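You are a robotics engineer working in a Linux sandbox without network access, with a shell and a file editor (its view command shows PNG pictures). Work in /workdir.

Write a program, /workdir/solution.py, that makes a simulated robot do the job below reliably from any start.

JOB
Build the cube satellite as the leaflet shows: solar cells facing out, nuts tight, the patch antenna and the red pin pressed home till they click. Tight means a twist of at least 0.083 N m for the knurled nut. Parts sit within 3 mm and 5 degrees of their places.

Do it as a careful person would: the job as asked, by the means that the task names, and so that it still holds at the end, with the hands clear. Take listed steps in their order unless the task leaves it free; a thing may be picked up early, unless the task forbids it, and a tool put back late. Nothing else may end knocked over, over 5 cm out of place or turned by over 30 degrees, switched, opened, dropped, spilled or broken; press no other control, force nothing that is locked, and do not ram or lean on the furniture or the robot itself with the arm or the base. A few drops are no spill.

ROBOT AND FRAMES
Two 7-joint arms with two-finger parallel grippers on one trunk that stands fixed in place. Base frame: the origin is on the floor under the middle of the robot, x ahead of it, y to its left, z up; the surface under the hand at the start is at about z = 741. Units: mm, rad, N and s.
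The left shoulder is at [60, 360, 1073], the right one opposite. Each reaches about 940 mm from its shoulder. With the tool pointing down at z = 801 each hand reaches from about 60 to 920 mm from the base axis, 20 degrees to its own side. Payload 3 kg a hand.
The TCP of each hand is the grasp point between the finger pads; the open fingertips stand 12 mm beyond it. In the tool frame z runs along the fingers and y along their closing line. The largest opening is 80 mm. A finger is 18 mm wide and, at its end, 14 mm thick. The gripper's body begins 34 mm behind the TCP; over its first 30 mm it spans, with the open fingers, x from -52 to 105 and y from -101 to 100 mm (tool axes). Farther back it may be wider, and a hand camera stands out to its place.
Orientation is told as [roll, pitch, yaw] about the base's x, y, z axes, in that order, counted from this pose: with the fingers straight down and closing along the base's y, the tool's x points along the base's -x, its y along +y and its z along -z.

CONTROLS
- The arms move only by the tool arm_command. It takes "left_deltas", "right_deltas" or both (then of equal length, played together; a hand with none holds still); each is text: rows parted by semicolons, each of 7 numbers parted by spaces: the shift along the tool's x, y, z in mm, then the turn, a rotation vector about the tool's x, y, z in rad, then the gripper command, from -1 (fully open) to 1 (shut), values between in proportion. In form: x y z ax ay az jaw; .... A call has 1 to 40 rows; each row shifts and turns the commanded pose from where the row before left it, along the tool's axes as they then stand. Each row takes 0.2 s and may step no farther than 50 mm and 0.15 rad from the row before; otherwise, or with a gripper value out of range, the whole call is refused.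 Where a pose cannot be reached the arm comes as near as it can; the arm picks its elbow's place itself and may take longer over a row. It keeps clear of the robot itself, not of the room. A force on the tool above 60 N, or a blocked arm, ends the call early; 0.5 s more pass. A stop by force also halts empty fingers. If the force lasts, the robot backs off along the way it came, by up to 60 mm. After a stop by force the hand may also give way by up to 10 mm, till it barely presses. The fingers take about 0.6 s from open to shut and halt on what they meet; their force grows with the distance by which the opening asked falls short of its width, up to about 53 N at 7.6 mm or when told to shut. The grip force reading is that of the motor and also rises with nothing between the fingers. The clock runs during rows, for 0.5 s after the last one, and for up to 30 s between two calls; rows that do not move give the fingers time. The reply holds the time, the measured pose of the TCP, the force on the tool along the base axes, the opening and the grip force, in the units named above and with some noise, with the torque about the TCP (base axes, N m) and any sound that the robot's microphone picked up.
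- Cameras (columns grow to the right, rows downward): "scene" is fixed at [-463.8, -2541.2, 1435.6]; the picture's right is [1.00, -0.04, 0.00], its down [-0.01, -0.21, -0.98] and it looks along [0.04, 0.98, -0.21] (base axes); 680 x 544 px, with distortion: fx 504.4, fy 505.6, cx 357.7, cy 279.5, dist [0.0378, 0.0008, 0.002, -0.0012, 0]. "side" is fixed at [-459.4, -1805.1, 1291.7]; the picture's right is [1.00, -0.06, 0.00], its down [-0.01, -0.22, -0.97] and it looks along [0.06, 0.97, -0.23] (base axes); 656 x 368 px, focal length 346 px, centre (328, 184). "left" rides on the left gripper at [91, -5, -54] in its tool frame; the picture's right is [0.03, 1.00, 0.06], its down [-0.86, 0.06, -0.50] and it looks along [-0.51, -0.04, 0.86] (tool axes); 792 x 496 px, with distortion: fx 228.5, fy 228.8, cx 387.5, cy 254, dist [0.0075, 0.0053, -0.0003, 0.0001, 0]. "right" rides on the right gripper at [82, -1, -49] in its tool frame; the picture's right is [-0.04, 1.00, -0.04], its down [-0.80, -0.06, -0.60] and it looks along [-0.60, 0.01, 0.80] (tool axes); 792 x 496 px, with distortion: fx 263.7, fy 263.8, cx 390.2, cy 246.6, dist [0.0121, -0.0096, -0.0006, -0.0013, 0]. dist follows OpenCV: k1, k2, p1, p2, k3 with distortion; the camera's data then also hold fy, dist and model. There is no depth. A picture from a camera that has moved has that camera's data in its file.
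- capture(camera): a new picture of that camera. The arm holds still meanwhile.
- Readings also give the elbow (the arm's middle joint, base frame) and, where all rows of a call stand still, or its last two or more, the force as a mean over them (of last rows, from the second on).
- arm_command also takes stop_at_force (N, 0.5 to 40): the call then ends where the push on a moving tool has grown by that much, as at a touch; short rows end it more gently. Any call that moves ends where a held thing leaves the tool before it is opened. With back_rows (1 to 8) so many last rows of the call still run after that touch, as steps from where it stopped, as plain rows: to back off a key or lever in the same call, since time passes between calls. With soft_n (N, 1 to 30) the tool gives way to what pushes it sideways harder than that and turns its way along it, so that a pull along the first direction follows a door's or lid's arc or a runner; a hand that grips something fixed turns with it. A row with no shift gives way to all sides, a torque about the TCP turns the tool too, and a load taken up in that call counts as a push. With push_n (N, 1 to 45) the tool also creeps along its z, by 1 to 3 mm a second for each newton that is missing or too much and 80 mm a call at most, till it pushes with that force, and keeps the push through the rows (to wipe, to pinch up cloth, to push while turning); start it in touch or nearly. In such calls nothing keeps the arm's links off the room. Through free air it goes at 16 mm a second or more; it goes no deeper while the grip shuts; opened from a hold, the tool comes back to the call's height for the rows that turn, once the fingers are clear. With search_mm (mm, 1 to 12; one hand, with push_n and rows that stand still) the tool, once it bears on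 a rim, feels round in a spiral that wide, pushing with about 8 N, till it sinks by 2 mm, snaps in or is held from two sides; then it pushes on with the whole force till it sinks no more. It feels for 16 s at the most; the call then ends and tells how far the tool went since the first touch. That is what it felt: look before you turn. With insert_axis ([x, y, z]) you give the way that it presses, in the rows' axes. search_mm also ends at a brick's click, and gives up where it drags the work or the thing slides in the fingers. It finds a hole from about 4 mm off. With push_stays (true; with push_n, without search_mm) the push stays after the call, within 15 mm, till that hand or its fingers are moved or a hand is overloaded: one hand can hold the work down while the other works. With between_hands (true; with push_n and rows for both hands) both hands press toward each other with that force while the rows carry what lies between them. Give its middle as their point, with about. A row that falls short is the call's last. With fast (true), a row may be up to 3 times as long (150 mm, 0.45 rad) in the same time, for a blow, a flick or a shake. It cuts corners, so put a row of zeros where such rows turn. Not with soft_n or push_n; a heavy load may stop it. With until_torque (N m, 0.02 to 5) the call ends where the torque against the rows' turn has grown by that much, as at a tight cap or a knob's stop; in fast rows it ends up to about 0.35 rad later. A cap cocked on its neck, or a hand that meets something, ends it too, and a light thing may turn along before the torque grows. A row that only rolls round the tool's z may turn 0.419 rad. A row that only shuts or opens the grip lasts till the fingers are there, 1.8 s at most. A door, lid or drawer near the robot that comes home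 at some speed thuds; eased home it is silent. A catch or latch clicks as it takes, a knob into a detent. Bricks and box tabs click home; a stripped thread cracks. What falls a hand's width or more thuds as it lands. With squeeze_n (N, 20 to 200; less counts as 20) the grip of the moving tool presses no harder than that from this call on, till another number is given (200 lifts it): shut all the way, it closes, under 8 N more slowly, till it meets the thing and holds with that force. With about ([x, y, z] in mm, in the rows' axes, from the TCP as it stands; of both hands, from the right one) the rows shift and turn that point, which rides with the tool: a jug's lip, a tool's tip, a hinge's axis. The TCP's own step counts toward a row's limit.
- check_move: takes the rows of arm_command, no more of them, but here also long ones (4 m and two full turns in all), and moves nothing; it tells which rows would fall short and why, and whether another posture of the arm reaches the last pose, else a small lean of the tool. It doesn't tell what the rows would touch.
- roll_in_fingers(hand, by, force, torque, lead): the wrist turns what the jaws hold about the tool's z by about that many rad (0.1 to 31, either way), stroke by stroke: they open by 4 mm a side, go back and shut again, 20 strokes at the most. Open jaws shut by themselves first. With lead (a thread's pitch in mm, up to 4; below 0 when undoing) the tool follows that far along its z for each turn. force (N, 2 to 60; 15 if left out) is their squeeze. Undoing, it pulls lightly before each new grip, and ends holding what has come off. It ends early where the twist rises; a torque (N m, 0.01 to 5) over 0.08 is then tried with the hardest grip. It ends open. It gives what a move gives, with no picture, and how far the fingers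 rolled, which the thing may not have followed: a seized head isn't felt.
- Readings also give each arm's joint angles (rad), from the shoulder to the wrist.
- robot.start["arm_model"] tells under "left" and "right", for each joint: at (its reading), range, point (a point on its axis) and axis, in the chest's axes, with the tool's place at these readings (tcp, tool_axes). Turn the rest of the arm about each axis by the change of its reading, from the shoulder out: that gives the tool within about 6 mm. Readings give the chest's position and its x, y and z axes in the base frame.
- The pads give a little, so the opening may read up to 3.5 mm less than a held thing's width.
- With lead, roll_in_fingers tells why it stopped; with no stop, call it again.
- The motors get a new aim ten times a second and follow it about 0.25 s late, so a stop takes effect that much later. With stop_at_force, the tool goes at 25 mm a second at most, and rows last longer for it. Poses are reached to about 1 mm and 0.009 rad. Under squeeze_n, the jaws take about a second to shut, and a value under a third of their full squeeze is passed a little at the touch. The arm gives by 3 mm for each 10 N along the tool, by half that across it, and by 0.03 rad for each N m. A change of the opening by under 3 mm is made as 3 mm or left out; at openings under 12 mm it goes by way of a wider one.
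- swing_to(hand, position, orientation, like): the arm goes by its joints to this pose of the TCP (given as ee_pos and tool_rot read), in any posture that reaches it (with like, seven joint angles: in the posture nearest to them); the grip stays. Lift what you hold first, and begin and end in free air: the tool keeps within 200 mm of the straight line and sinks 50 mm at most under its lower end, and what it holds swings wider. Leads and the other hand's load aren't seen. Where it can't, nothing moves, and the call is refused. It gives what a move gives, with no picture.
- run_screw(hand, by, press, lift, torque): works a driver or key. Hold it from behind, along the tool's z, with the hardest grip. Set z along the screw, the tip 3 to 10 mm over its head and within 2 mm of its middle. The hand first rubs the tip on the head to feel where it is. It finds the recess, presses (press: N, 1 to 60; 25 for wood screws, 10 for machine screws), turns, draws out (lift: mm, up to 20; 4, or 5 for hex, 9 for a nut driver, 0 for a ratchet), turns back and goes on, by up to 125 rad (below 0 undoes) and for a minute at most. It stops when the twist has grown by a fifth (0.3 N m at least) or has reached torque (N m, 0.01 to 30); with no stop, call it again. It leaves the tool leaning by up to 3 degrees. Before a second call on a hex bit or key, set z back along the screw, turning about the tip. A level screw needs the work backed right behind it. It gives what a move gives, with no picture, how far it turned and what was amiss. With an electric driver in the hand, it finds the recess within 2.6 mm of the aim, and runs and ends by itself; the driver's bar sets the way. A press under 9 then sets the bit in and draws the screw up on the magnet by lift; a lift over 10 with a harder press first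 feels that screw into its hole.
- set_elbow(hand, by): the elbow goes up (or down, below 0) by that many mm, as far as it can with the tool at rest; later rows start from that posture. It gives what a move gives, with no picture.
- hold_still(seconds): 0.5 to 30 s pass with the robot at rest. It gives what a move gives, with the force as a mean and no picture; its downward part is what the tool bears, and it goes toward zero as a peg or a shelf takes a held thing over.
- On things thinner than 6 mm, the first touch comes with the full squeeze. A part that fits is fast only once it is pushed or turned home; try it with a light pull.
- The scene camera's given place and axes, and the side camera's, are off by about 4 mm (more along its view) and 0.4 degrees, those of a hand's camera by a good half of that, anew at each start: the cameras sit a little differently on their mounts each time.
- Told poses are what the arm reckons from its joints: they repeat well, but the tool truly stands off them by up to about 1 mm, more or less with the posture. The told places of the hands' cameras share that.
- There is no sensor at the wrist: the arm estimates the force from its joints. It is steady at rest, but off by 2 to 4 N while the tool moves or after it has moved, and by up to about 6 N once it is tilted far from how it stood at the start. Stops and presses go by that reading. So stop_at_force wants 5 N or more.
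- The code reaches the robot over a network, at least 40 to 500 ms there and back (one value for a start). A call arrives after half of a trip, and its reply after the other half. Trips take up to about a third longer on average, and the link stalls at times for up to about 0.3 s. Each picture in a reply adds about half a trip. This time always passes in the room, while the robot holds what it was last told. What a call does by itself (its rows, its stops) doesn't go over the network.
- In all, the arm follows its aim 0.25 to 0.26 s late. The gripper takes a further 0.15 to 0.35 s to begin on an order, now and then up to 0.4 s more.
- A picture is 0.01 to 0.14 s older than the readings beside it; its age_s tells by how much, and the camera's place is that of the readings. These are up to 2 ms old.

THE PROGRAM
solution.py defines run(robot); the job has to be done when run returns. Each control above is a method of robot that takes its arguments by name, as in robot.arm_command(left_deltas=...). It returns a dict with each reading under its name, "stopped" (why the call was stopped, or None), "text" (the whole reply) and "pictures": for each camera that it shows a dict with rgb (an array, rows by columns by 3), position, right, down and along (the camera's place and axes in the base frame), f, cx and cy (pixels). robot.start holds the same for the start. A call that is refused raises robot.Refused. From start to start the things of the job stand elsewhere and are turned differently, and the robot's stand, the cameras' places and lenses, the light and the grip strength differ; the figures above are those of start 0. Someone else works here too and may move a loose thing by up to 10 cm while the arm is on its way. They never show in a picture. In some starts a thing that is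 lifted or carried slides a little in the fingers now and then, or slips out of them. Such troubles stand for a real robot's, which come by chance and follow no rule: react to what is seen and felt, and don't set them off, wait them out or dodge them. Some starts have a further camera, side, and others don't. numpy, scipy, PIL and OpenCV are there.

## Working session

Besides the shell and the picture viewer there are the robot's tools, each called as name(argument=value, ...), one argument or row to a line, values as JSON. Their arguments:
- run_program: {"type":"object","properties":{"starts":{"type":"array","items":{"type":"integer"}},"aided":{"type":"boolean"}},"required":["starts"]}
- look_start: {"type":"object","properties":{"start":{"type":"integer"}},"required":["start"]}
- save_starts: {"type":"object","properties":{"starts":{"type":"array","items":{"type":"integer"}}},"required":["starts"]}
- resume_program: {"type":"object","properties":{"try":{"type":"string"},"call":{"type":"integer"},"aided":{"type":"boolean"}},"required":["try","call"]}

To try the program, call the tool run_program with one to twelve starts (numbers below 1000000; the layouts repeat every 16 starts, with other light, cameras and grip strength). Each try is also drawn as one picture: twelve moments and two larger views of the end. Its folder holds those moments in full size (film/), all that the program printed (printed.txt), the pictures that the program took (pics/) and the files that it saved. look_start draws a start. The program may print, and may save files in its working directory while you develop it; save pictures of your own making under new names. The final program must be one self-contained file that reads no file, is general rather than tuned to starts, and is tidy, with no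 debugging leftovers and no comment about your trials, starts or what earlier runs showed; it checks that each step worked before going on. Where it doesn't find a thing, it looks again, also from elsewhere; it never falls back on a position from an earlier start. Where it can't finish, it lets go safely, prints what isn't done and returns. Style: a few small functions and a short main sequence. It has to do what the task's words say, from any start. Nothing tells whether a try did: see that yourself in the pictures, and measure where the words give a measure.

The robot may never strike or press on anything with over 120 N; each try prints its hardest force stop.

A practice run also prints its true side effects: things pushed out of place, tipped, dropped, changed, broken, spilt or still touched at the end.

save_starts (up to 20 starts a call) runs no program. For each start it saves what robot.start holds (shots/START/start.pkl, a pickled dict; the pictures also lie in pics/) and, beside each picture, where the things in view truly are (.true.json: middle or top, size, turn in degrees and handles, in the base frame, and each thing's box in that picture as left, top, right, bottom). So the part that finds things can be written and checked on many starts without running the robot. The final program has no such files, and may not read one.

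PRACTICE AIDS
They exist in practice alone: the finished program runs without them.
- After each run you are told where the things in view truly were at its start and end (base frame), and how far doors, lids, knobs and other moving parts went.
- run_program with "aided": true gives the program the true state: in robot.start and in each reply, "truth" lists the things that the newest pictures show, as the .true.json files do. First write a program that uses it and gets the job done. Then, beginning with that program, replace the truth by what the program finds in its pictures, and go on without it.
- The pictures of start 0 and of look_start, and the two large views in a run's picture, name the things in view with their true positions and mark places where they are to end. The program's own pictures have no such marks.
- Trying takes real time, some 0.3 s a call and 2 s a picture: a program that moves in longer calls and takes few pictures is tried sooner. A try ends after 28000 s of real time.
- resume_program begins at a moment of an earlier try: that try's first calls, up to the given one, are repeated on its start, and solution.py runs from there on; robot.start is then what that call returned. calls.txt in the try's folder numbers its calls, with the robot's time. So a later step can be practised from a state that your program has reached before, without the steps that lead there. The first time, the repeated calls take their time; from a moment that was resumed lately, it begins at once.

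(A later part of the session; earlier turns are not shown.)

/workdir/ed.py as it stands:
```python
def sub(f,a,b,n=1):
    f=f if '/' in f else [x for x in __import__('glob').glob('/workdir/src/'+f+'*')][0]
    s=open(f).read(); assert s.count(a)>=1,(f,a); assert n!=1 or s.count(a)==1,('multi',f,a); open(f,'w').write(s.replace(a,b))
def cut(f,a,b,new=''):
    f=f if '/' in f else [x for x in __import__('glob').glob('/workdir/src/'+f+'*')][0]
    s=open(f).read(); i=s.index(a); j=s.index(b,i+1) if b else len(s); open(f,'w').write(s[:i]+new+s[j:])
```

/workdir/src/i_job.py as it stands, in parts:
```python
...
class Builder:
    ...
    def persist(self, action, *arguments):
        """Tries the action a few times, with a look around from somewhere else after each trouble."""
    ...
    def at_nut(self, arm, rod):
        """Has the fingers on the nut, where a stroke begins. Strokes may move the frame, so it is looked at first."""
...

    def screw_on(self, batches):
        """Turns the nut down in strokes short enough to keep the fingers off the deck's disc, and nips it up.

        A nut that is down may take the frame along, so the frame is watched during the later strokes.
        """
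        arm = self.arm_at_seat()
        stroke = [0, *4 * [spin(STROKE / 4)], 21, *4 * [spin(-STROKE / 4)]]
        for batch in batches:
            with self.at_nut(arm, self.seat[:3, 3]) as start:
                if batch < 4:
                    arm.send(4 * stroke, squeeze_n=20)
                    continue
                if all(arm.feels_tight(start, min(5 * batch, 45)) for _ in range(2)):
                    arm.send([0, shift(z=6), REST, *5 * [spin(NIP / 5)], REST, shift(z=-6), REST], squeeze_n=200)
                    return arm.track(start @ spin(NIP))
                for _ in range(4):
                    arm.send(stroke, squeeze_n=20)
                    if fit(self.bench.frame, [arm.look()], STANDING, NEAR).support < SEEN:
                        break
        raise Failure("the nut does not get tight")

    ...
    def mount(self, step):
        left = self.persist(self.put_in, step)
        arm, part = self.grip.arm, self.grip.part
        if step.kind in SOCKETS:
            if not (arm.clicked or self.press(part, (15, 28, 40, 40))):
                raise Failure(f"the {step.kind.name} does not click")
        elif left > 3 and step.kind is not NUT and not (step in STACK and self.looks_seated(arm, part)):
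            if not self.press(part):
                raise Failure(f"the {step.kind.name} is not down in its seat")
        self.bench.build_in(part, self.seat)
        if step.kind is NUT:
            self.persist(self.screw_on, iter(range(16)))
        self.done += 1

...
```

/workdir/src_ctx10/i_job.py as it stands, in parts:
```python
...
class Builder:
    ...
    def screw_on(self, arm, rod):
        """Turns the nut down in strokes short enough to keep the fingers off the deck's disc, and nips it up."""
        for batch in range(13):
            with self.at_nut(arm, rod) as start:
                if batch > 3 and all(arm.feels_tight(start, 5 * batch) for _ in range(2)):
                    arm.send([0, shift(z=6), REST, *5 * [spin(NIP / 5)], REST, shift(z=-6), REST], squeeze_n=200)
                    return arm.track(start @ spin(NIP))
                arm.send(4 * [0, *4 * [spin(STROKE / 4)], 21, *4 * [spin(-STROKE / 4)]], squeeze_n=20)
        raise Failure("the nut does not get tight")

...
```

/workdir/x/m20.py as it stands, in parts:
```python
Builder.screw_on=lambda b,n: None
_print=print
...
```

```bash
cd /workdir && python3 - <<'E'
from ed import *
sub('i_','''    def screw_on(self, batches):''','''    def screw_on(self, rod, batches):''')
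sub('i_','''with self.at_nut(arm, self.seat[:3, 3]) as start:''','''with self.at_nut(arm, rod) as start:''')
sub('i_','''self.persist(self.screw_on, iter(range(16)))''','''self.persist(self.screw_on, step.seats[0][:3, 3], iter(range(16)))''')
E
sed -i 's/Builder.screw_on=lambda b,n: None/Builder.screw_on=lambda b,*n: None/' x/m19.py x/m20.py
awk '{d=$2-t; t=$2} $1>=400 && $1<=525 {printf "%s:%.1f:%s ", $1,d,substr($4,1,1)}' runs/047_start132/calls.txt; echo; grep -h "until_torque" runs/*/log.txt | cut -c1-260 | head -30; grep -h " roll " runs/*/log.txt | sed 's/.*q[-0-9.,]* //' | sed 's/[0-9][0-9.]*/#/g' | cut -c1-260 | sort | uniq -c | sort -rn | head
```

```text
400:2.3:a 401:1.7:a 402:1.9:a 403:7.2:r 404:2.6:a 405:3.9:a 406:0.3:c 407:1.8:a 408:1.2:a 409:2.0:a 410:0.3:c 411:8.2:a 412:5.5:a 413:2.5:a 414:0.3:c 415:2.8:a 416:0.4:c 417:3.2:a 418:2.8:a 419:0.3:c 420:2.8:a 421:0.3:c 422:24.5:a 423:0.3:c 424:2.3:a 425:1.7:a 426:1.8:a 427:9.3:r 428:2.6:a 429:3.8:a 430:0.4:c 431:1.7:a 432:1.3:a 433:2.1:a 434:0.4:c 435:8.4:a 436:4.3:a 437:2.7:a 438:0.3:c 439:2.8:a 440:0.3:c 441:3.8:a 442:2.6:a 443:0.3:c 444:2.7:a 445:0.4:c 446:27.5:a 447:0.3:c 448:2.3:a 449:1.3:a 450:1.7:a 451:1.8:a 452:16.0:r 453:2.1:a 454:2.0:a 455:1.8:a 456:1.3:a 457:1.6:a 458:3.9:a 459:2.6:a 460:0.3:c 461:2.6:a 462:0.3:c 463:3.0:a 464:3.0:a 465:0.3:c 466:2.6:a 467:0.3:c 468:23.0:a 469:0.4:c 470:2.3:a 471:1.7:a 472:2.0:a 473:12.3:r 474:1.4:a 475:9.0:r 476:2.6:a 477:4.3:a 478:0.3:c 479:1.7:a 480:1.3:a 481:2.0:a 482:0.3:c 483:8.7:a 484:5.2:a 485:3.0:a 486:0.3:c 487:2.6:a 488:0.3:c 489:4.0:a 490:2.4:a 491:0.4:c 492:2.7:a 493:0.3:c 494:27.3:a 495:0.3:c 496:2.3:a 497:1.7:a 498:1.8:a 499:8.4:r 500:2.6:a 501:2.6:a 502:1.6:a 503:1.2:a 504:1.7:a 505:3.8:a 506:2.6:a 507:0.3:c 508:2.6:a 509:0.4:c 510:3.4:a 511:2.6:a 512:0.4:c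 513:2.7:a 514:0.4:c 515:24.5:a 516:0.3:c 517:2.4:a 518:1.7:a 519:1.8:a 520:7.2:r 521:2.6:a 522:2.0:a 523:1.7:a 524:1.2:a 525:1.7:a 
#234 r arm_ {'push_n': 5, 'until_torque': 0.15} [719.8   6.9 881. ] F [1.1 2.  4.8] Tz -0.01 w 13.0 63.4 
#239 r arm_ {'push_n': 5, 'until_torque': 0.15} [719.3   7.1 879.1] F [-1.   0.4  4.8] Tz -0.1 w 13.7 64.0 
#244 r arm_ {'push_n': 5, 'until_torque': 0.15} [719.9   6.2 876.4] F [-1.7 -1.7  3. ] Tz -0.09 w 13.4 63.5 
#249 r arm_ {'push_n': 5, 'until_torque': 0.15} [720.5   6.9 873.7] F [1.8 0.2 3.9] Tz -0.05 w 13.7 63.8 
#239 r arm_ {'until_torque': 0.1} [406.  323.5 916.4] F [ 0.5  0.  -1. ] Tz -0.05 w 0.0 36.5 right hand out of reach, approached as far as the arm can: row 5 (row 5: joint 7 at its end (1 is at the shoulder); short by 0.0 mm and 0.122 rad)
#244 r arm_ {'until_torque': 0.1} [406.  324.1 915.3] F [ 0.  -0.3 -0.3] Tz -0.04 w 0.0 0.1 stopped in row 3 (right hand): the torque grew by the amount asked; the commanded pose is now the measured one
#267 r arm_ {'until_torque': 0.15} [708.6  60.9 875.4] F [ 0.5 -2.   1.9] Tz -0.08 w 14.1 17.5 stopped in row 8 (right hand): the torque grew by the amount asked; the commanded pose is now the measured one
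#273 r arm_ {'until_torque': 0.2} [708.4  61.5 875.4] F [-0.5 -0.4  0.1] Tz 0.02 w 14.1 17.3 stopped in row 8 (right hand): the torque grew by the amount asked; the commanded pose is now the measured one
#279 r arm_ {'until_torque': 0.25} [708.1  61.5 875.1] F [ 0.4 -0.5  0.1] Tz -0.09 w 13.9 16.5 
#285 r arm_ {'until_torque': 0.3} [708.2  61.8 875.4] F [ 0.5  1.1 -0.3] Tz -0.05 w 13.9 16.2 
#291 r arm_ {'until_torque': 0.2} [708.2  61.8 875.7] F [-0.7 -0.1  0.6] Tz -0.19 w 13.9 35.5 stopped in row 3 (right hand): the torque grew by the amount asked; the commanded pose is now the measured one
#297 r arm_ {'until_torque': 0.25} [708.1  62.  875.6] F [ 1.2 -1.   0.7] Tz 0.1 w 13.9 31.1 
#303 r arm_ {'until_torque': 0.3} [708.3  61.3 875.3] F [-1.  -0.1 -1.5] Tz 0.06 w 13.9 32.9 stopped in row 5 (right hand): the torque grew by the amount asked; the commanded pose is now the measured one
#309 r arm_ {'until_torque': 0.35} [708.5  61.4 875.3] F [ 0.9 -0.2  1.4] Tz -0.02 w 13.9 32.4 
#315 r arm_ {'until_torque': 0.4} [707.8  62.1 875.5] F [ 0.9 -0.2  2. ] Tz 0.19 w 13.9 33.8 
#321 r arm_ {'until_torque': 0.5} [708.6  61.4 875.4] F [ 0.  -0.3  0.2] Tz 0.12 w 13.9 34.7 
#327 r arm_ {'until_torque': 0.3} [707.4  61.2 875.4] F [1.7 0.5 1.1] Tz 0.01 w 13.7 33.2 
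#334 r arm_ {'until_torque': 0.25} [708.4  61.1 875.4] F [-0.7  2.1  0.6] Tz -0.07 w 13.9 31.1 stopped in row 3 (right hand): the torque grew by the amount asked; the commanded pose is now the measured one
#340 r arm_ {'until_torque': 0.2} [708.5  61.6 875.3] F [-0.2  1.9  0.7] Tz -0.1 w 13.9 34.6 stopped in row 2 (right hand): the torque grew by the amount asked; the commanded pose is now the measured one
    236 fingers rolled: # | strokes: #
     77 fingers rolled: # | strokes: # | stopped: the twist at the wrist rose to the torque asked for
      7 ## r roll {'by': #, 'force': #, 'torque': #, 'lead': #} [#  # #] F [ #  # -#] Tz -# w # # fingers rolled: # | strokes: # | stopped: the jaws are shut, and hold nothing
      6 ## r roll {'by': #, 'force': #, 'torque': #, 'lead': #} [# #  #] F [# # #] Tz -# w # # fingers rolled: # | strokes: # | stopped: the jaws are shut, and hold nothing
      5 ## l roll {'by': #, 'force': #, 'torque': #, 'lead': #} [# # #] F [ # -#  #] Tz # w # # fingers rolled: # | strokes: #
      5 ## l roll {'by': #, 'force': #, 'torque': #, 'lead': #} [#  # #] F [ # -#  #] Tz # w # # fingers rolled: # | strokes: #
      4 ## l roll {'by': #, 'force': #, 'torque': #, 'lead': #} [#  # #] F [# # #] Tz # w # # fingers rolled: # | strokes: #
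      2 ## r roll {'by': #, 'force': #, 'torque': #, 'lead': #} [#  # #] F [ #   # -#] Tz -# w # # fingers rolled: # | strokes: # | stopped: the jaws are shut, and hold nothing
      2 ## l roll {'by': #, 'force': #, 'torque': #, 'lead': #} [# # #] F [# # #] Tz # w # # fingers rolled: # | strokes: #
      1 ## r roll {'by': #, 'force': #, 'torque': #, 'lead': #} [#  # #] F [-# -# -#] Tz -# w # # fingers rolled: # | strokes: # | stopped: the twist at the wrist rose to the torque asked for
```

```bash
cd /workdir && for d in runs/039* runs/040*; do s=$(grep "screw_on frame" $d/log.txt | sed 's/.*sup \([0-9.]*\).*/\1/' | tr '\n' ' '); [ -n "$s" ] && echo "$d $s" | cut -c1-400; done; grep -c "" /dev/null; grep -A22 -m1 " roll .*force': 35" runs/040_start68/log.txt | cut -c1-200 | grep -v view
```

```text
runs/040_start68 0.68 0.67 0.68 0.70 0.68 0.68 0.30 0.31 0.69 0.70 0.69 0.69 0.51 0.48 0.55 0.47 0.58 0.53 0.35 0.51 0.55 0.46 0.59 0.56 0.58 0.07 0.58 0.59 0.62 0.58 0.61 0.59 0.58 0.53 0.54 0.56 0.55 0.56 0.19 0.63 0.67 0.64 0.61 0.64 0.66 0.67 0.65 0.64 0.36 0.67 0.64 0.65 0.12 
runs/040_start79 0.68 0.67 0.66 0.65 0.67 0.67 0.69 0.70 0.67 0.67 0.68 0.67 0.65 0.66 0.67 0.65 0.68 0.66 0.69 0.62 0.66 0.67 0.62 0.65 0.56 0.56 0.56 0.55 0.57 0.55 0.56 0.56 0.55 0.55 0.56 0.55 0.58 0.58 0.58 0.57 0.57 0.59 0.59 0.60 0.60 0.55 0.60 0.60 0.61 0.53 0.51 0.53 0.61 0.63 0.60 0.60 
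runs/040_start80 0.62 0.64 0.57 0.59 0.63 0.55 0.57 0.53 0.57 0.53 0.56 0.54 0.63 0.63 0.62 0.48 0.72 0.72 0.69 0.71 0.73 0.71 0.73 0.71 0.73 0.71 0.71 0.73 0.72 0.72 0.71 0.72 0.70 0.68 0.71 0.68 0.68 0.70 0.71 0.69 0.67 0.70 0.70 0.70 0.69 0.68 0.68 0.68 0.67 0.70 0.66 0.60 0.37 0.39 0.33 0.61 0.66 0.66 0.67 0.68 0.69 0.70 0.67 
0
#351 r roll {'by': 1.15, 'force': 35, 'torque': 0.13, 'lead': 0.75} [585.8 123.8 860.5] F [-0.2 -0.1  0.7] Tz 0.04 w 23.0 0.0 q0.8,0.4 fingers rolled: 1.152 | strokes: 2
#352 r arm_  [586.4 123.3 859.9] F [-2.2 -0.5  0.1] Tz 0.19 w 20.2 0.0 q0.9,0.6 
#353 r arm_ {'squeeze_n': 20} [586.  123.1 860.7] F [-1.1  1.3 -0.8] Tz 0.01 w 20.9 0.0 q0.9,0.6 
   fit 377 screw_on frame [75] sup 0.69 at [619.84  99.14 731.46] 6.6 moved [-0.34 -0.05  0.06] [-0.    0.   -0.27]
#355 r arm_ {'squeeze_n': 20} [586.3 123.2 860.3] F [-0.1  0.  -0.5] Tz 0.17 w 21.2 0.0 q0.9,0.6 
   fit 378 screw_on frame [76] sup 0.70 at [620.33  98.96 731.5 ] 6.8 moved [ 0.13 -0.3   0.11] [-0.    0.   -0.08]
#357 r arm_ {'squeeze_n': 20} [586.8 123.3 860.7] F [0.2 0.1 0.2] Tz 0.11 w 21.2 0.0 q0.9,0.6 
   fit 379 screw_on frame [77] sup 0.69 at [620.17  98.99 731.55] 6.8 moved [-0.03 -0.25  0.16] [-0.    0.   -0.12]
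#359 r arm_ {'squeeze_n': 20} [586.6 123.4 860.2] F [0.5 1.2 0.1] Tz -0.05 w 21.2 0.2 q0.9,0.6 
   fit 380 screw_on frame [78] sup 0.69 at [619.7   99.39 731.48] 6.9 moved [-0.44  0.21  0.08] [ 0.   -0.   -0.06]
#361 r arm_  [586.5 123.4 860.2] F [ 0.   1.1 -0.3] Tz -0.1 w 21.2 0.1 q0.9,0.6 
#362 r arm_  [586.3 123.6 899.3] F [ 0.5 -0.5 -0.6] Tz -0.06 w 21.2 0.0 q0.8,0.6 
#363 r arm_  [586.  123.  896.9] F [ 0.7 -0.2 -0.6] Tz -0.07 w 21.2 0.0 q0.8,0.6 
   fit 381 follow frame [79] sup 0.72 at [620.07  99.47 731.48] 6.9 moved [-0.07  0.24  0.09] [-0.   -0.   -0.06]
   fit 382 follow frame [79] sup 0.72 at [620.07  99.47 731.48] 6.9 moved [-0.07  0.24  0.09] [-0.   -0.   -0.06]
#365 r arm_  [586.1 123.8 876.2] F [-0.4 -0.1 -0.1] Tz -0.05 w 21.2 0.0 q0.8,0.6 
#366 r arm_ {'stop_at_force': 10} [585.8 123.9 860.8] F [-0.9  0.4  0.4] Tz 0.21 w 21.2 0.0 q0.9,0.6 
#367 r arm_ {'squeeze_n': 20} [585.8 123.8 860.9] F [-0.3  0.2 -0.1] Tz 0.22 w 14.0 17.9 q0.9,0.6 
```

```bash
cd /workdir && ls && wc -l src/* && grep -n "def \|^class " src/i_job.py
```

```text
benches.pkl
big.py
bundle.py
c1.py
c2.py
c3.py
c4.py
c5.py
cal0.pkl
cal0b.pkl
cal0l.pkl
cals.pkl
cals2.pkl
clean_047.py
cs.sh
d1.py
dev.py
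e1.py
e2.py
e3.py
ed.py
lg.sh
lib0.py
mk.py
o1.txt
o2.txt
ov.py
pc.py
pics
pv.py
q6.py
runs
sec.sh
shots
sm.sh
solution.py
src
src_ctx10
src_ctx11
src_ctx12
src_ctx3
src_ctx4
src_ctx5
src_ctx6
src_ctx7
src_ctx8
src_ctx9
start0
surveys.pkl
t1.py
t10.py
t11.py
t12.py
t13.py
t14.py
t15.pkl
t15.py
t16.py
t17.py
t18.py
t2.py
t3.py
t4.py
t5.py
t6.py
t7.py
t8.py
t9.py
tr.sh
truth_all.txt
u1.py
u2.py
u3.py
u4.py
u5.py
u6.py
u7.py
u8.py
u9.py
v
vis0.py
w1.py
w10.py
w11.py
w12.py
w13.py
w14.py
w15.py
w16.py
w17.py
w18.py
w19.py
w2.py
w3.py
w4.py
w5.py
w6.py
w7.py
w8.py
w9.py
x
   75 src/a_geom.py
  100 src/b_shape.py
  176 src/c_view.py
  198 src/d_parts.py
  162 src/e_arm.py
  120 src/f_find.py
  157 src/g_bench.py
  319 src/h_plan.py
  431 src/i_job.py
 1738 total
9:class Builder:
10:    def __init__(self, robot):
14:    def park(self, arm):
23:    def travel(self, arm, goal):
36:    def overview(self, arm, aside=0.0):
43:    def look_at(self, point, yaw):
50:    def circle(self, arm):
60:    def find_frame(self):
70:    def calibrate(self):
82:    def check_kit(self):
87:    def survey(self):
96:    def look_around(self, aside):
103:    def persist(self, action, *arguments):
114:    def follow(self, thing, view, least=SEEN):
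127:    def take(self, grip):
147:    def let_go(self, grip):
154:    def put_back(self):
161:    def relocate(self, grip):
176:    def arrange(self):
181:    def put_rack_back(self):
185:    def next_panel(self):
199:    def study(self, nut):
211:    def watch(self, arm):
216:        def merit(T):
231:    def inspect(self, arm, doubtful):
238:        def best_slid(views):
243:        def firm(views):
258:    def lead_in(self, step):
262:        def tool_at(lift):
286:    def arm_at_seat(self):
291:    def upright(self, arm, point, yaws):
297:    def at_nut(self, arm, rod):
314:    def screw_on(self, rod, batches):
335:    def press(self, part, forces=()):
357:    def looks_seated(self, arm, part):
362:    def fetch(self, step):
378:    def put_in(self, step):
392:    def mount(self, step):
406:    def finish(self):
420:def run(robot):
```

```bash
cd /workdir && cat src/i_job.py
```

```text
# ---------------------------------------------------------------- the job

STROKE, NIP = 1.4, 0.25
SOCKETS = {PIN: (3.5, 28), PATCH: (1.0, 18)}  # depth of the socket's mouth, and the push that the part wants below it


class Builder:
    def __init__(self, robot):
        self.robot, self.bench, self.grip, self.seat, self.done = robot, Bench(), None, None, 0
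        self.arms = [Arm(robot, side) for side in ("left", "right")]

    def park(self, arm):
        home = shift(420, 480 * arm.sign, 1080) @ DOWN
        if arm.aim[2, 3] < 950:
            arm.move(arm.within_reach(shift(z=1000 - arm.aim[2, 3]) @ arm.aim))
        if norm((arm.aim - home)[:3, 3]) > 5:
            arm.move(home)
        if norm((arm.T - home)[:3, 3]) > 20 or arm.twisted:
            arm.swing(home)

    def travel(self, arm, goal):
        """Up, over everything on the table and down to the goal, with the other arm out of the way."""
        self.park(self.arms[arm is self.arms[0]])
        if arm.twisted and not arm.load:
            self.park(arm)
        points = np.vstack([hand_skin(80)] + ([arm.load.at(arm.load.shape.corners)] if arm.load else []))
        hang = max(-(points @ T[2, :3]).min() for T in (arm.aim, goal))
        height = self.bench.table + 160 + hang
        tops = [arm.within_reach(shift(z=height - T[2, 3]) @ T) for T in (arm.aim, goal) if T[2, 3] < height]
        arm.move(*tops, goal)
        if norm((arm.T - goal)[:3, 3]) > 8:
            arm.settle(goal)

    def overview(self, arm, aside=0.0):
        views = []
        for y, distance in (350, 340), (70, 360):
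            self.travel(arm, arm.within_reach(arm.facing(np.array([725, y * arm.sign + aside, 741]), distance, lean=0.33)))
            views.append(arm.look())
        return views

    def look_at(self, point, yaw):
        """A close view by the nearer arm."""
        arm = min(self.arms, key=lambda one: norm(one.shoulder - point))
        T = arm.within_reach(arm.facing(point, 150, yaw))
        self.travel(arm, shift(z=max(15 - self.bench.room_under(arm.skin(T, arm.opening), self.bench.things()), 0)) @ T)
        return arm.look()

    def circle(self, arm):
        """Views of the frame from several sides."""
        views, middle = [], self.bench.frame.at(60 * Z)
        ahead = np.arctan2(*(middle - arm.shoulder)[1::-1])
        for yaw, lean, distance in (0, 0.45, 240), (-1.2, 0, 230), (0, 0, 230), (1.2, 0, 230), (0, -0.35, 290):
            T = arm.facing(middle, distance, ahead + yaw, lean)
            self.travel(arm, arm.within_reach(shift(z=max(self.bench.table + 180 - T[2, 3], 0)) @ T))
            views.append(arm.look())
        return views

    def find_frame(self):
        """Looks over the table till the frame is found; returns the views."""
        views = [[arm.view_of(self.robot.start)] for arm in self.arms]
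        for aside in 0, 70, -70:
            for arm, own in zip(self.arms, views):
                own += self.overview(arm, aside)
            if any(self.bench.find_frame(own) for own in views):
                return sum(views, [])
        raise Failure("the frame is not to be seen")

    def calibrate(self):
        """Corrects the cameras' places, the table's height and the kit's scale on views of the frame."""
        bench, rounds = self.bench, []
        for arm in self.arms[::-1]:
            around = self.circle(arm)
            rounds.append((around, fit(bench.frame, around, (5, 5, 8, 1e-4, 1e-4, 0.05, 0.02), FAR + 3 * NEAR,
                                       lens_spread=(2.5, 0.005))))
        bench.table, scale = np.mean([(frame.T[2, 3], frame.scale) for _, frame in rounds], 0)
        for around, frame in rounds:
            frame.T[2, 3], frame.scale = bench.table, scale
            bench.frame = fit(frame, around, (2, 2, 1e-3, 1e-4, 1e-4, 0.02, 1e-5), 2 * NEAR, lens_spread=(2.5, 0.005))

    def check_kit(self):
        for kind in LOOSE_KINDS:
            if self.bench.missing(kind):
                raise Trouble(f"a {kind.name} is not to be seen")

    def survey(self):
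        views = self.find_frame()
        self.calibrate()
        self.bench.find_loose(views)
        with suppress(Failure):
            self.persist(self.check_kit)
        self.bench.map_trays()
        self.bench.rack_home = self.bench.rack.T

    def look_around(self, aside):
        """Finds everything anew that is not in a hand."""
        bench = self.bench
        views = [view for arm in self.arms for view in self.overview(arm, aside)]
        bench.find_frame_again(views)
        bench.find_loose(views, [self.grip.part for arm in self.arms if arm.load])

    def persist(self, action, *arguments):
        """Tries the action a few times, with a look around from somewhere else after each trouble."""
        for aside in 0, 40, -60, 140, -160, 10, 90, -20:
            try:
                if aside:
                    self.look_around(aside)
                return action(*arguments)
            except Trouble as trouble:
                print("Trouble:", trouble)
        raise Failure("the troubles do not end")

    def follow(self, thing, view, least=SEEN):
        """Updates the thing's pose from a new view."""
        others = self.bench.things(thing)
        spread = STANDING if thing.kind is FRAME else (*FLAT[:2], thing.shape.radius / 40, *FLAT[3:])
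        best = best_of(fit(thing, [view], spread, rounds, others) for rounds in (NEAR, FAR))
        if thing.kind in (FRAME, RACK, PATCH) and best.support < 0.55:
            turned = [replace(thing, T=thing.T @ spin(turn)) for turn in np.radians(range(-20, 21, 5))]
            best = best_of([best, *(fit(one, [view], FLAT, WIDE, others) for one in turned)])
        if best.support < least:
            thing.support = 0
            raise Trouble(f"the {thing.kind.name} is not where it was expected")
        thing.T = best.T

    def take(self, grip):
        arm, part = grip.arm, grip.part
        arm.opening = min(grip.width + 30, 80)
        self.bench.missed.append(part.T @ grip.tool)
        self.travel(arm, shift(z=45) @ part.T @ grip.tool)
        if part.kind not in (PANEL, LYING_NUT):
            self.follow(part, arm.look(), GLIMPSED if part.kind is PIN else SEEN)
        arm.opening = grip.opening
        arm.settle(shift(z=25) @ part.T @ grip.tool)
        if arm.touch(-25 * Z, 10) > 1.5:
            raise Trouble(f"the fingers met something at the {part.kind.name}")
        held = inv(arm.T) @ part.T
        held[1, 3] -= (held @ grip.tool)[1, 3]
        least = max(min(grip.width, *(part.scale * width for *_, width in part.kind.grips)) - 4, 0.2)
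        if not least < arm.grip(0, squeeze_n=200) < grip.width + 2:
            self.let_go(grip)
            raise Trouble(f"the {part.kind.name} is not in the fingers")
        self.bench.missed.pop()
        self.grip, arm.load, arm.clicked = grip, replace(part, T=held), False

    def let_go(self, grip):
        arm = grip.arm
        arm.load = None
        arm.grip(grip.opening)
        arm.move(shift(z=50) @ arm.aim)
        arm.grip(80)

    def put_back(self):
        """Lays the load down where it was taken."""
        grip = self.grip
        self.travel(grip.arm, shift(z=30) @ grip.part.T @ grip.tool)
        grip.arm.touch(-30 * Z, 10)
        self.let_go(grip)

    def relocate(self, grip):
        """Slides the thing, or carries it low over the table, to the grip's goal."""
        if not grip:
            raise Trouble("the rack cannot be slid as planned")
        arm, part = grip.arm, grip.part
        self.take(grip)
        lift = 0 if must_slide(self.bench, part) else 12 + part.shape.radius / 3 - max(clearance(self.bench, grip), -140)
        with suppress(Trouble):
            arm.move(*(shift(z=lift) @ T @ inv(arm.load.T) for T in between(part.T, grip.goal, 13)), stride=20)
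        if arm.load and lift:
            arm.touch((grip.goal - arm.aim @ arm.load.T)[2, 3] * Z, 25 if part.kind is FRAME else 10)
        part.T = grip.goal
        self.let_go(grip)
        self.follow(part, arm.look())

    def arrange(self):
        """Brings the frame and the panels within reach."""
        for grip in rearranging(self.bench, self.arms, *best_arrangement(self.bench, self.arms)):
            self.relocate(grip)

    def put_rack_back(self):
        for grip in tidying(self.bench, self.arms):
            self.relocate(grip)

    def next_panel(self):
        """Looks at the foremost panel in the rack from its front, and notes how it stands and faces in its slot."""
        bench, rack, draft = self.bench, self.bench.rack, self.bench.draft()
        draft.single_out_panel()
        if not grip_for(replace(draft, slack=1), self.arms, WALLS[0]):
            self.arrange()
        view = self.look_at(rack.at(SLOTS[bench.built_in(PANEL)][:3, 3] + 80 * Z), yaw_of(rack.T) + ACROSS)
        self.follow(rack, view)
        bench.single_out_panel()
        panel = panel_in_slot(bench.loose.pop(), view, bench.things())
        if panel.support < SEEN:
            raise Trouble("the solar panel is not in its slot")
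        bench.loose.append(panel)

    def study(self, nut):
        """Sees from two sides how a nut has fallen: on an end, on its side, or dipping onto its shank."""
        place = nut.T[:3, 3]
        views = [self.look_at(place, yaw) for yaw in (-0.8, 0.8)]
        seen = best_of(fit(Thing(kind.shape, pose(place), nut.scale, kind), [view])
                       for kind, view in product((NUT, UPTURNED_NUT), views))
        if seen.support < 0.5:
            views += [view.unshaded() for view in views]
            seen = best_of(fit(Thing(LYING_NUT.shape, pose(place, 2 * yaw * Z) @ spin(dip, Y), nut.scale, LYING_NUT), views)
                           for yaw, dip in product(ROUND, (0, -0.38)))
        nut.kind, nut.shape, nut.T = seen.kind, seen.shape, seen.T

    def watch(self, arm):
        """A view of the arm's load from the side, by the other hand's camera, whose place is set right on the frame."""
        other, frame, hand = self.arms[arm is self.arms[0]], self.bench.frame, Thing(hand_shape(arm.width), arm.T)
        ahead = np.arctan2(*(frame.T[:3, 3] - other.shoulder)[1::-1])

        def merit(T):
            eye = hand.local((T @ other.mount)[:3, 3])
            hidden = hand.shape.hides(arm.load.at(arm.load.shape.edges[:, :3]), eye).mean()
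            gap = norm(other.skin(T, 80)[::9] - arm.skin(arm.T, 0)[::9, None]).min()
            return (1.2 - hidden) * abs(unit(eye)[1]) * min(gap / 60 - 0.7, 1) - other.strain(T)

        other.move(max((other.facing(frame.at(140 * Z), 345, ahead - other.sign * turn, -0.7)
                        for turn in (-0.1, 0.3, 0.7, 1.1, 1.5)), key=merit))
        view = other.look()
        self.park(other)
        view.lens = view.lens.copy()
        view.others.append(hand)
        fit(frame, [view], np.full(7, 1e-6), lens_spread=(2, 0.004))
        return view

    def inspect(self, arm, doubtful):
        """Sees where the frame is and how the load sits in the fingers, in which it may slide; tells if that is clear."""
        view, load = arm.look(), arm.load
        tool, axes = view.tool, view.tool[:3, :3]
        turns = [-0.07 * Y, 0 * Y, 0.07 * Y]
        turns += [side * 4.2 / load.shape.radius * Z for side in (-1, 1) if load.kind in (SPACER, DECK)]

        def best_slid(views):
            return best_of(fit(replace(load, T=shift(z=-sunk) @ tool @ pose(turn=turn) @ load.T), views,
                               (1, 0.7, 3, 0.02, 0.04, 0.02, 1e-5), FAR[1:], axes=axes)
                           for sunk, turn in product((0, 3, 6, 9), turns))

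        def firm(views):
            return fit(replace(load, T=tool @ load.T), views, (1, 1, 0.3, 0.005, 0.005, 0.02, 1e-5), FAR[1:], axes=axes)

        seen = firm([view])
        view.others.append(seen)
        self.follow(self.bench.frame, view, GLIMPSED)
        view.others.pop()
        if doubtful or seen.support < 0.55 or best_slid([view]).support > seen.support + 0.08:
            views = [view, self.watch(arm)]
            seen, slid = firm(views), best_slid(views)
            if slid.support > seen.support + (0.04 if load.shape.radius > 25 else 0.15):
                seen = slid
        load.T = inv(tool) @ seen.T
        return seen.support > SEEN

    def lead_in(self, step):
        """Brings the load onto its rods or into its slot, as far as the hand has room; returns the way that is left."""
        grip, arm, bench, entry = self.grip, self.grip.arm, self.bench, self.bench.scale * step.entry

        def tool_at(lift):
            return shift(z=lift) @ bench.place_of(self.seat) @ inv(arm.load.T)

        self.travel(arm, tool_at(entry + 20))
        across = unit(arm.T[:3, 1] * [1, 1, 0])
        along = 1.4 * np.cross(across, Z)
        for attempt, aside in enumerate([0 * Z, 0 * Z, along, -along, across, -across]):
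            clear = self.inspect(arm, attempt == 1 or (attempt == 0 and step.kind is PANEL))
            if not clear and (step in STACK or step.kind is DECK):
                break
            arm.settle(shift(*aside) @ tool_at(entry + 8))
            lowest = max(3 - bench.room_under(arm.skin(tool_at(0), grip.opening), bench.things(grip.part)), -1)
            left = lowest + arm.touch((lowest - entry - 8) * Z, 12, 1 if step.kind is PIN else 45)
            mouth, push = SOCKETS.get(step.kind, (np.inf, 0))
            if left < entry - mouth and not arm.clicked:
                arm.touch(-25 * Z, push, 2)
                left = (arm.T - tool_at(0))[2, 3]
            if left < entry - step.bite or arm.clicked:
                return left
            arm.move(tool_at(entry + 20))
        if step.kind is not PANEL:
            self.put_back()
        raise Trouble(f"the {step.kind.name} does not go in")

    def arm_at_seat(self):
        """The arm at work if it reaches the seat with its tool upright, else the nearer one."""
        place = self.bench.place_of(self.seat)[:2, 3]
        return min(self.arms, key=lambda arm: max(norm(place - arm.shoulder[:2]), 770) - (arm is self.grip.arm))

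    def upright(self, arm, point, yaws):
        """The tool with its fingertips at a point of the frame, in the yaw that leaves the last joint most play."""
        poses = [shift(z=12) @ self.bench.place_of(pose(point, yaw * Z)) @ DOWN for yaw in yaws]
        return min(poses, key=lambda T: abs(arm.wrist(T)[1]))

    @contextmanager
    def at_nut(self, arm, rod):
        """Has the fingers on the nut, where a stroke begins. Strokes may move the frame, so it is looked at first."""
        yaws = np.arctan2(rod[1], rod[0]) + np.array([0, np.pi])
        above_nut = self.upright(arm, rod + 50 * Z, yaws) @ spin(-STROKE / 2)
        arm.opening = 21
        self.travel(arm, above_nut)
        self.follow(self.bench.frame, arm.look())
        start = self.upright(arm, rod + 10.7 * Z, yaws) @ spin(-STROKE / 2)
        arm.settle(shift(z=16) @ start)
        try:
            if arm.touch(-16 * Z, 10) > 1.5 or arm.grip(0, squeeze_n=20) < 10:
                raise Trouble("the nut is not on its rod")
            yield start
        finally:
            arm.grip(21)
            arm.move(shift(z=39) @ arm.aim)

    def screw_on(self, rod, batches):
        """Turns the nut down in strokes short enough to keep the fingers off the deck's disc, and nips it up.

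        A nut that is down may take the frame along, so the frame is watched during the later strokes.
        """
        arm = self.arm_at_seat()
        stroke = [0, *4 * [spin(STROKE / 4)], 21, *4 * [spin(-STROKE / 4)]]
        for batch in batches:
            with self.at_nut(arm, rod) as start:
                if batch < 4:
                    arm.send(4 * stroke, squeeze_n=20)
                    continue
                if all(arm.feels_tight(start, min(5 * batch, 45)) for _ in range(2)):
                    arm.send([0, shift(z=6), REST, *5 * [spin(NIP / 5)], REST, shift(z=-6), REST], squeeze_n=200)
                    return arm.track(start @ spin(NIP))
                for _ in range(4):
                    arm.send(stroke, squeeze_n=20)
                    if fit(self.bench.frame, [arm.look()], STANDING, NEAR).support < SEEN:
                        break
        raise Failure("the nut does not get tight")

    def press(self, part, forces=()):
        """Presses on the part with shut fingers; tells whether it clicks under these forces or, without any, is down.

        The arm gives way outwards under a push, so the push is aimed a little inwards.
        """
        arm = self.arm_at_seat()
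        corners = apply(self.seat, part.shape.corners)
        T = self.upright(arm, [*corners.mean(0)[:2], corners[:, 2].max()], ACROSS * np.arange(0.5, 4))
        out_of_reach = max(6 - self.bench.room_under(arm.skin(T, 0), [self.bench.frame]), 0)
        T = shift(z=out_of_reach) @ T
        arm.opening, arm.clicked = 0, False
        self.travel(arm, shift(z=60) @ T)
        arm.settle(shift(z=60) @ T)
        left = arm.touch(-65 * Z, 8) - 5
        for force in forces:
            if not arm.clicked:
                arm.touch(30 * (0.16 * unit(arm.shoulder - T[:3, 3]) - Z), force)
                arm.settle(shift(z=arm.T[2, 3] - T[2, 3] + 3) @ T)
        arm.move(shift(z=60) @ T)
        arm.grip(80)
        return arm.clicked if forces else -5 - out_of_reach < left < 3

    def looks_seated(self, arm, part):
        view, place = arm.look(), self.bench.place_of(self.seat)
        seen = fit(replace(part, T=place), [view], (1, 1, 3, 0.01, 0.01, 0.02, 1e-5), others=[self.bench.frame])
        return seen.support > SEEN and norm((seen.T - place)[:3, 3]) < 4

    def fetch(self, step):
        """Takes a part for the step, and notes the seat that it is to have."""
        bench = self.bench
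        if step.kind is PANEL:
            self.next_panel()
        for nut in bench.all_of(NUT):
            if step.kind is NUT and (nut.kind in FALLEN or nut.support < 0.6):
                self.study(nut)
        for grip in readying(bench, self.arms, step):
            self.relocate(grip)
        grip = grip_for(bench, self.arms, step)
        if not grip:
            raise Trouble(f"there is no way to take the {step.kind.name}")
        self.seat = bench.seat_at(grip.goal)
        self.take(grip)

    def put_in(self, step):
        """Returns how far above its seat the part left the fingers. One that slips right over its guides may still go down."""
        if not any(arm.load for arm in self.arms):
            self.fetch(step)
        grip, left = self.grip, step.entry
        try:
            left = self.lead_in(step)
        except Trouble:
            aside = norm((grip.arm.T - self.bench.place_of(self.seat) @ grip.tool)[:2, 3])
            if grip.arm.load or aside > 4 or step.kind in (NUT, *SOCKETS):
                raise
        self.let_go(grip)
        return left

    def mount(self, step):
        left = self.persist(self.put_in, step)
        arm, part = self.grip.arm, self.grip.part
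        if step.kind in SOCKETS:
            if not (arm.clicked or self.press(part, (15, 28, 40, 40))):
                raise Failure(f"the {step.kind.name} does not click")
        elif left > 3 and step.kind is not NUT and not (step in STACK and self.looks_seated(arm, part)):
            if not self.press(part):
                raise Failure(f"the {step.kind.name} is not down in its seat")
        self.bench.build_in(part, self.seat)
        if step.kind is NUT:
            self.persist(self.screw_on, step.seats[0][:3, 3], iter(range(16)))
        self.done += 1

    def finish(self):
        """Lays down what is still held, takes the hands clear and tells what is not done."""
        for arm in sorted(self.arms, key=lambda one: not one.load):
            with suppress(Trouble, self.robot.Refused):
                if arm.load:
                    self.put_back()
            with suppress(Trouble, self.robot.Refused):
                self.park(arm)
        for step in STEPS[self.done:]:
            print("Not done:", step.kind.name)
        if rack_is_away(self.bench):
            print("Not done: putting the rack back")


def run(robot):
    builder = Builder(robot)
    try:
        builder.survey()
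        builder.persist(builder.arrange)
        for step in STEPS:
            builder.mount(step)
            with suppress(Failure):
                builder.persist(builder.put_rack_back)
    except (Trouble, Failure, robot.Refused) as reason:
        print("Stopped:", reason)
    builder.finish()
```

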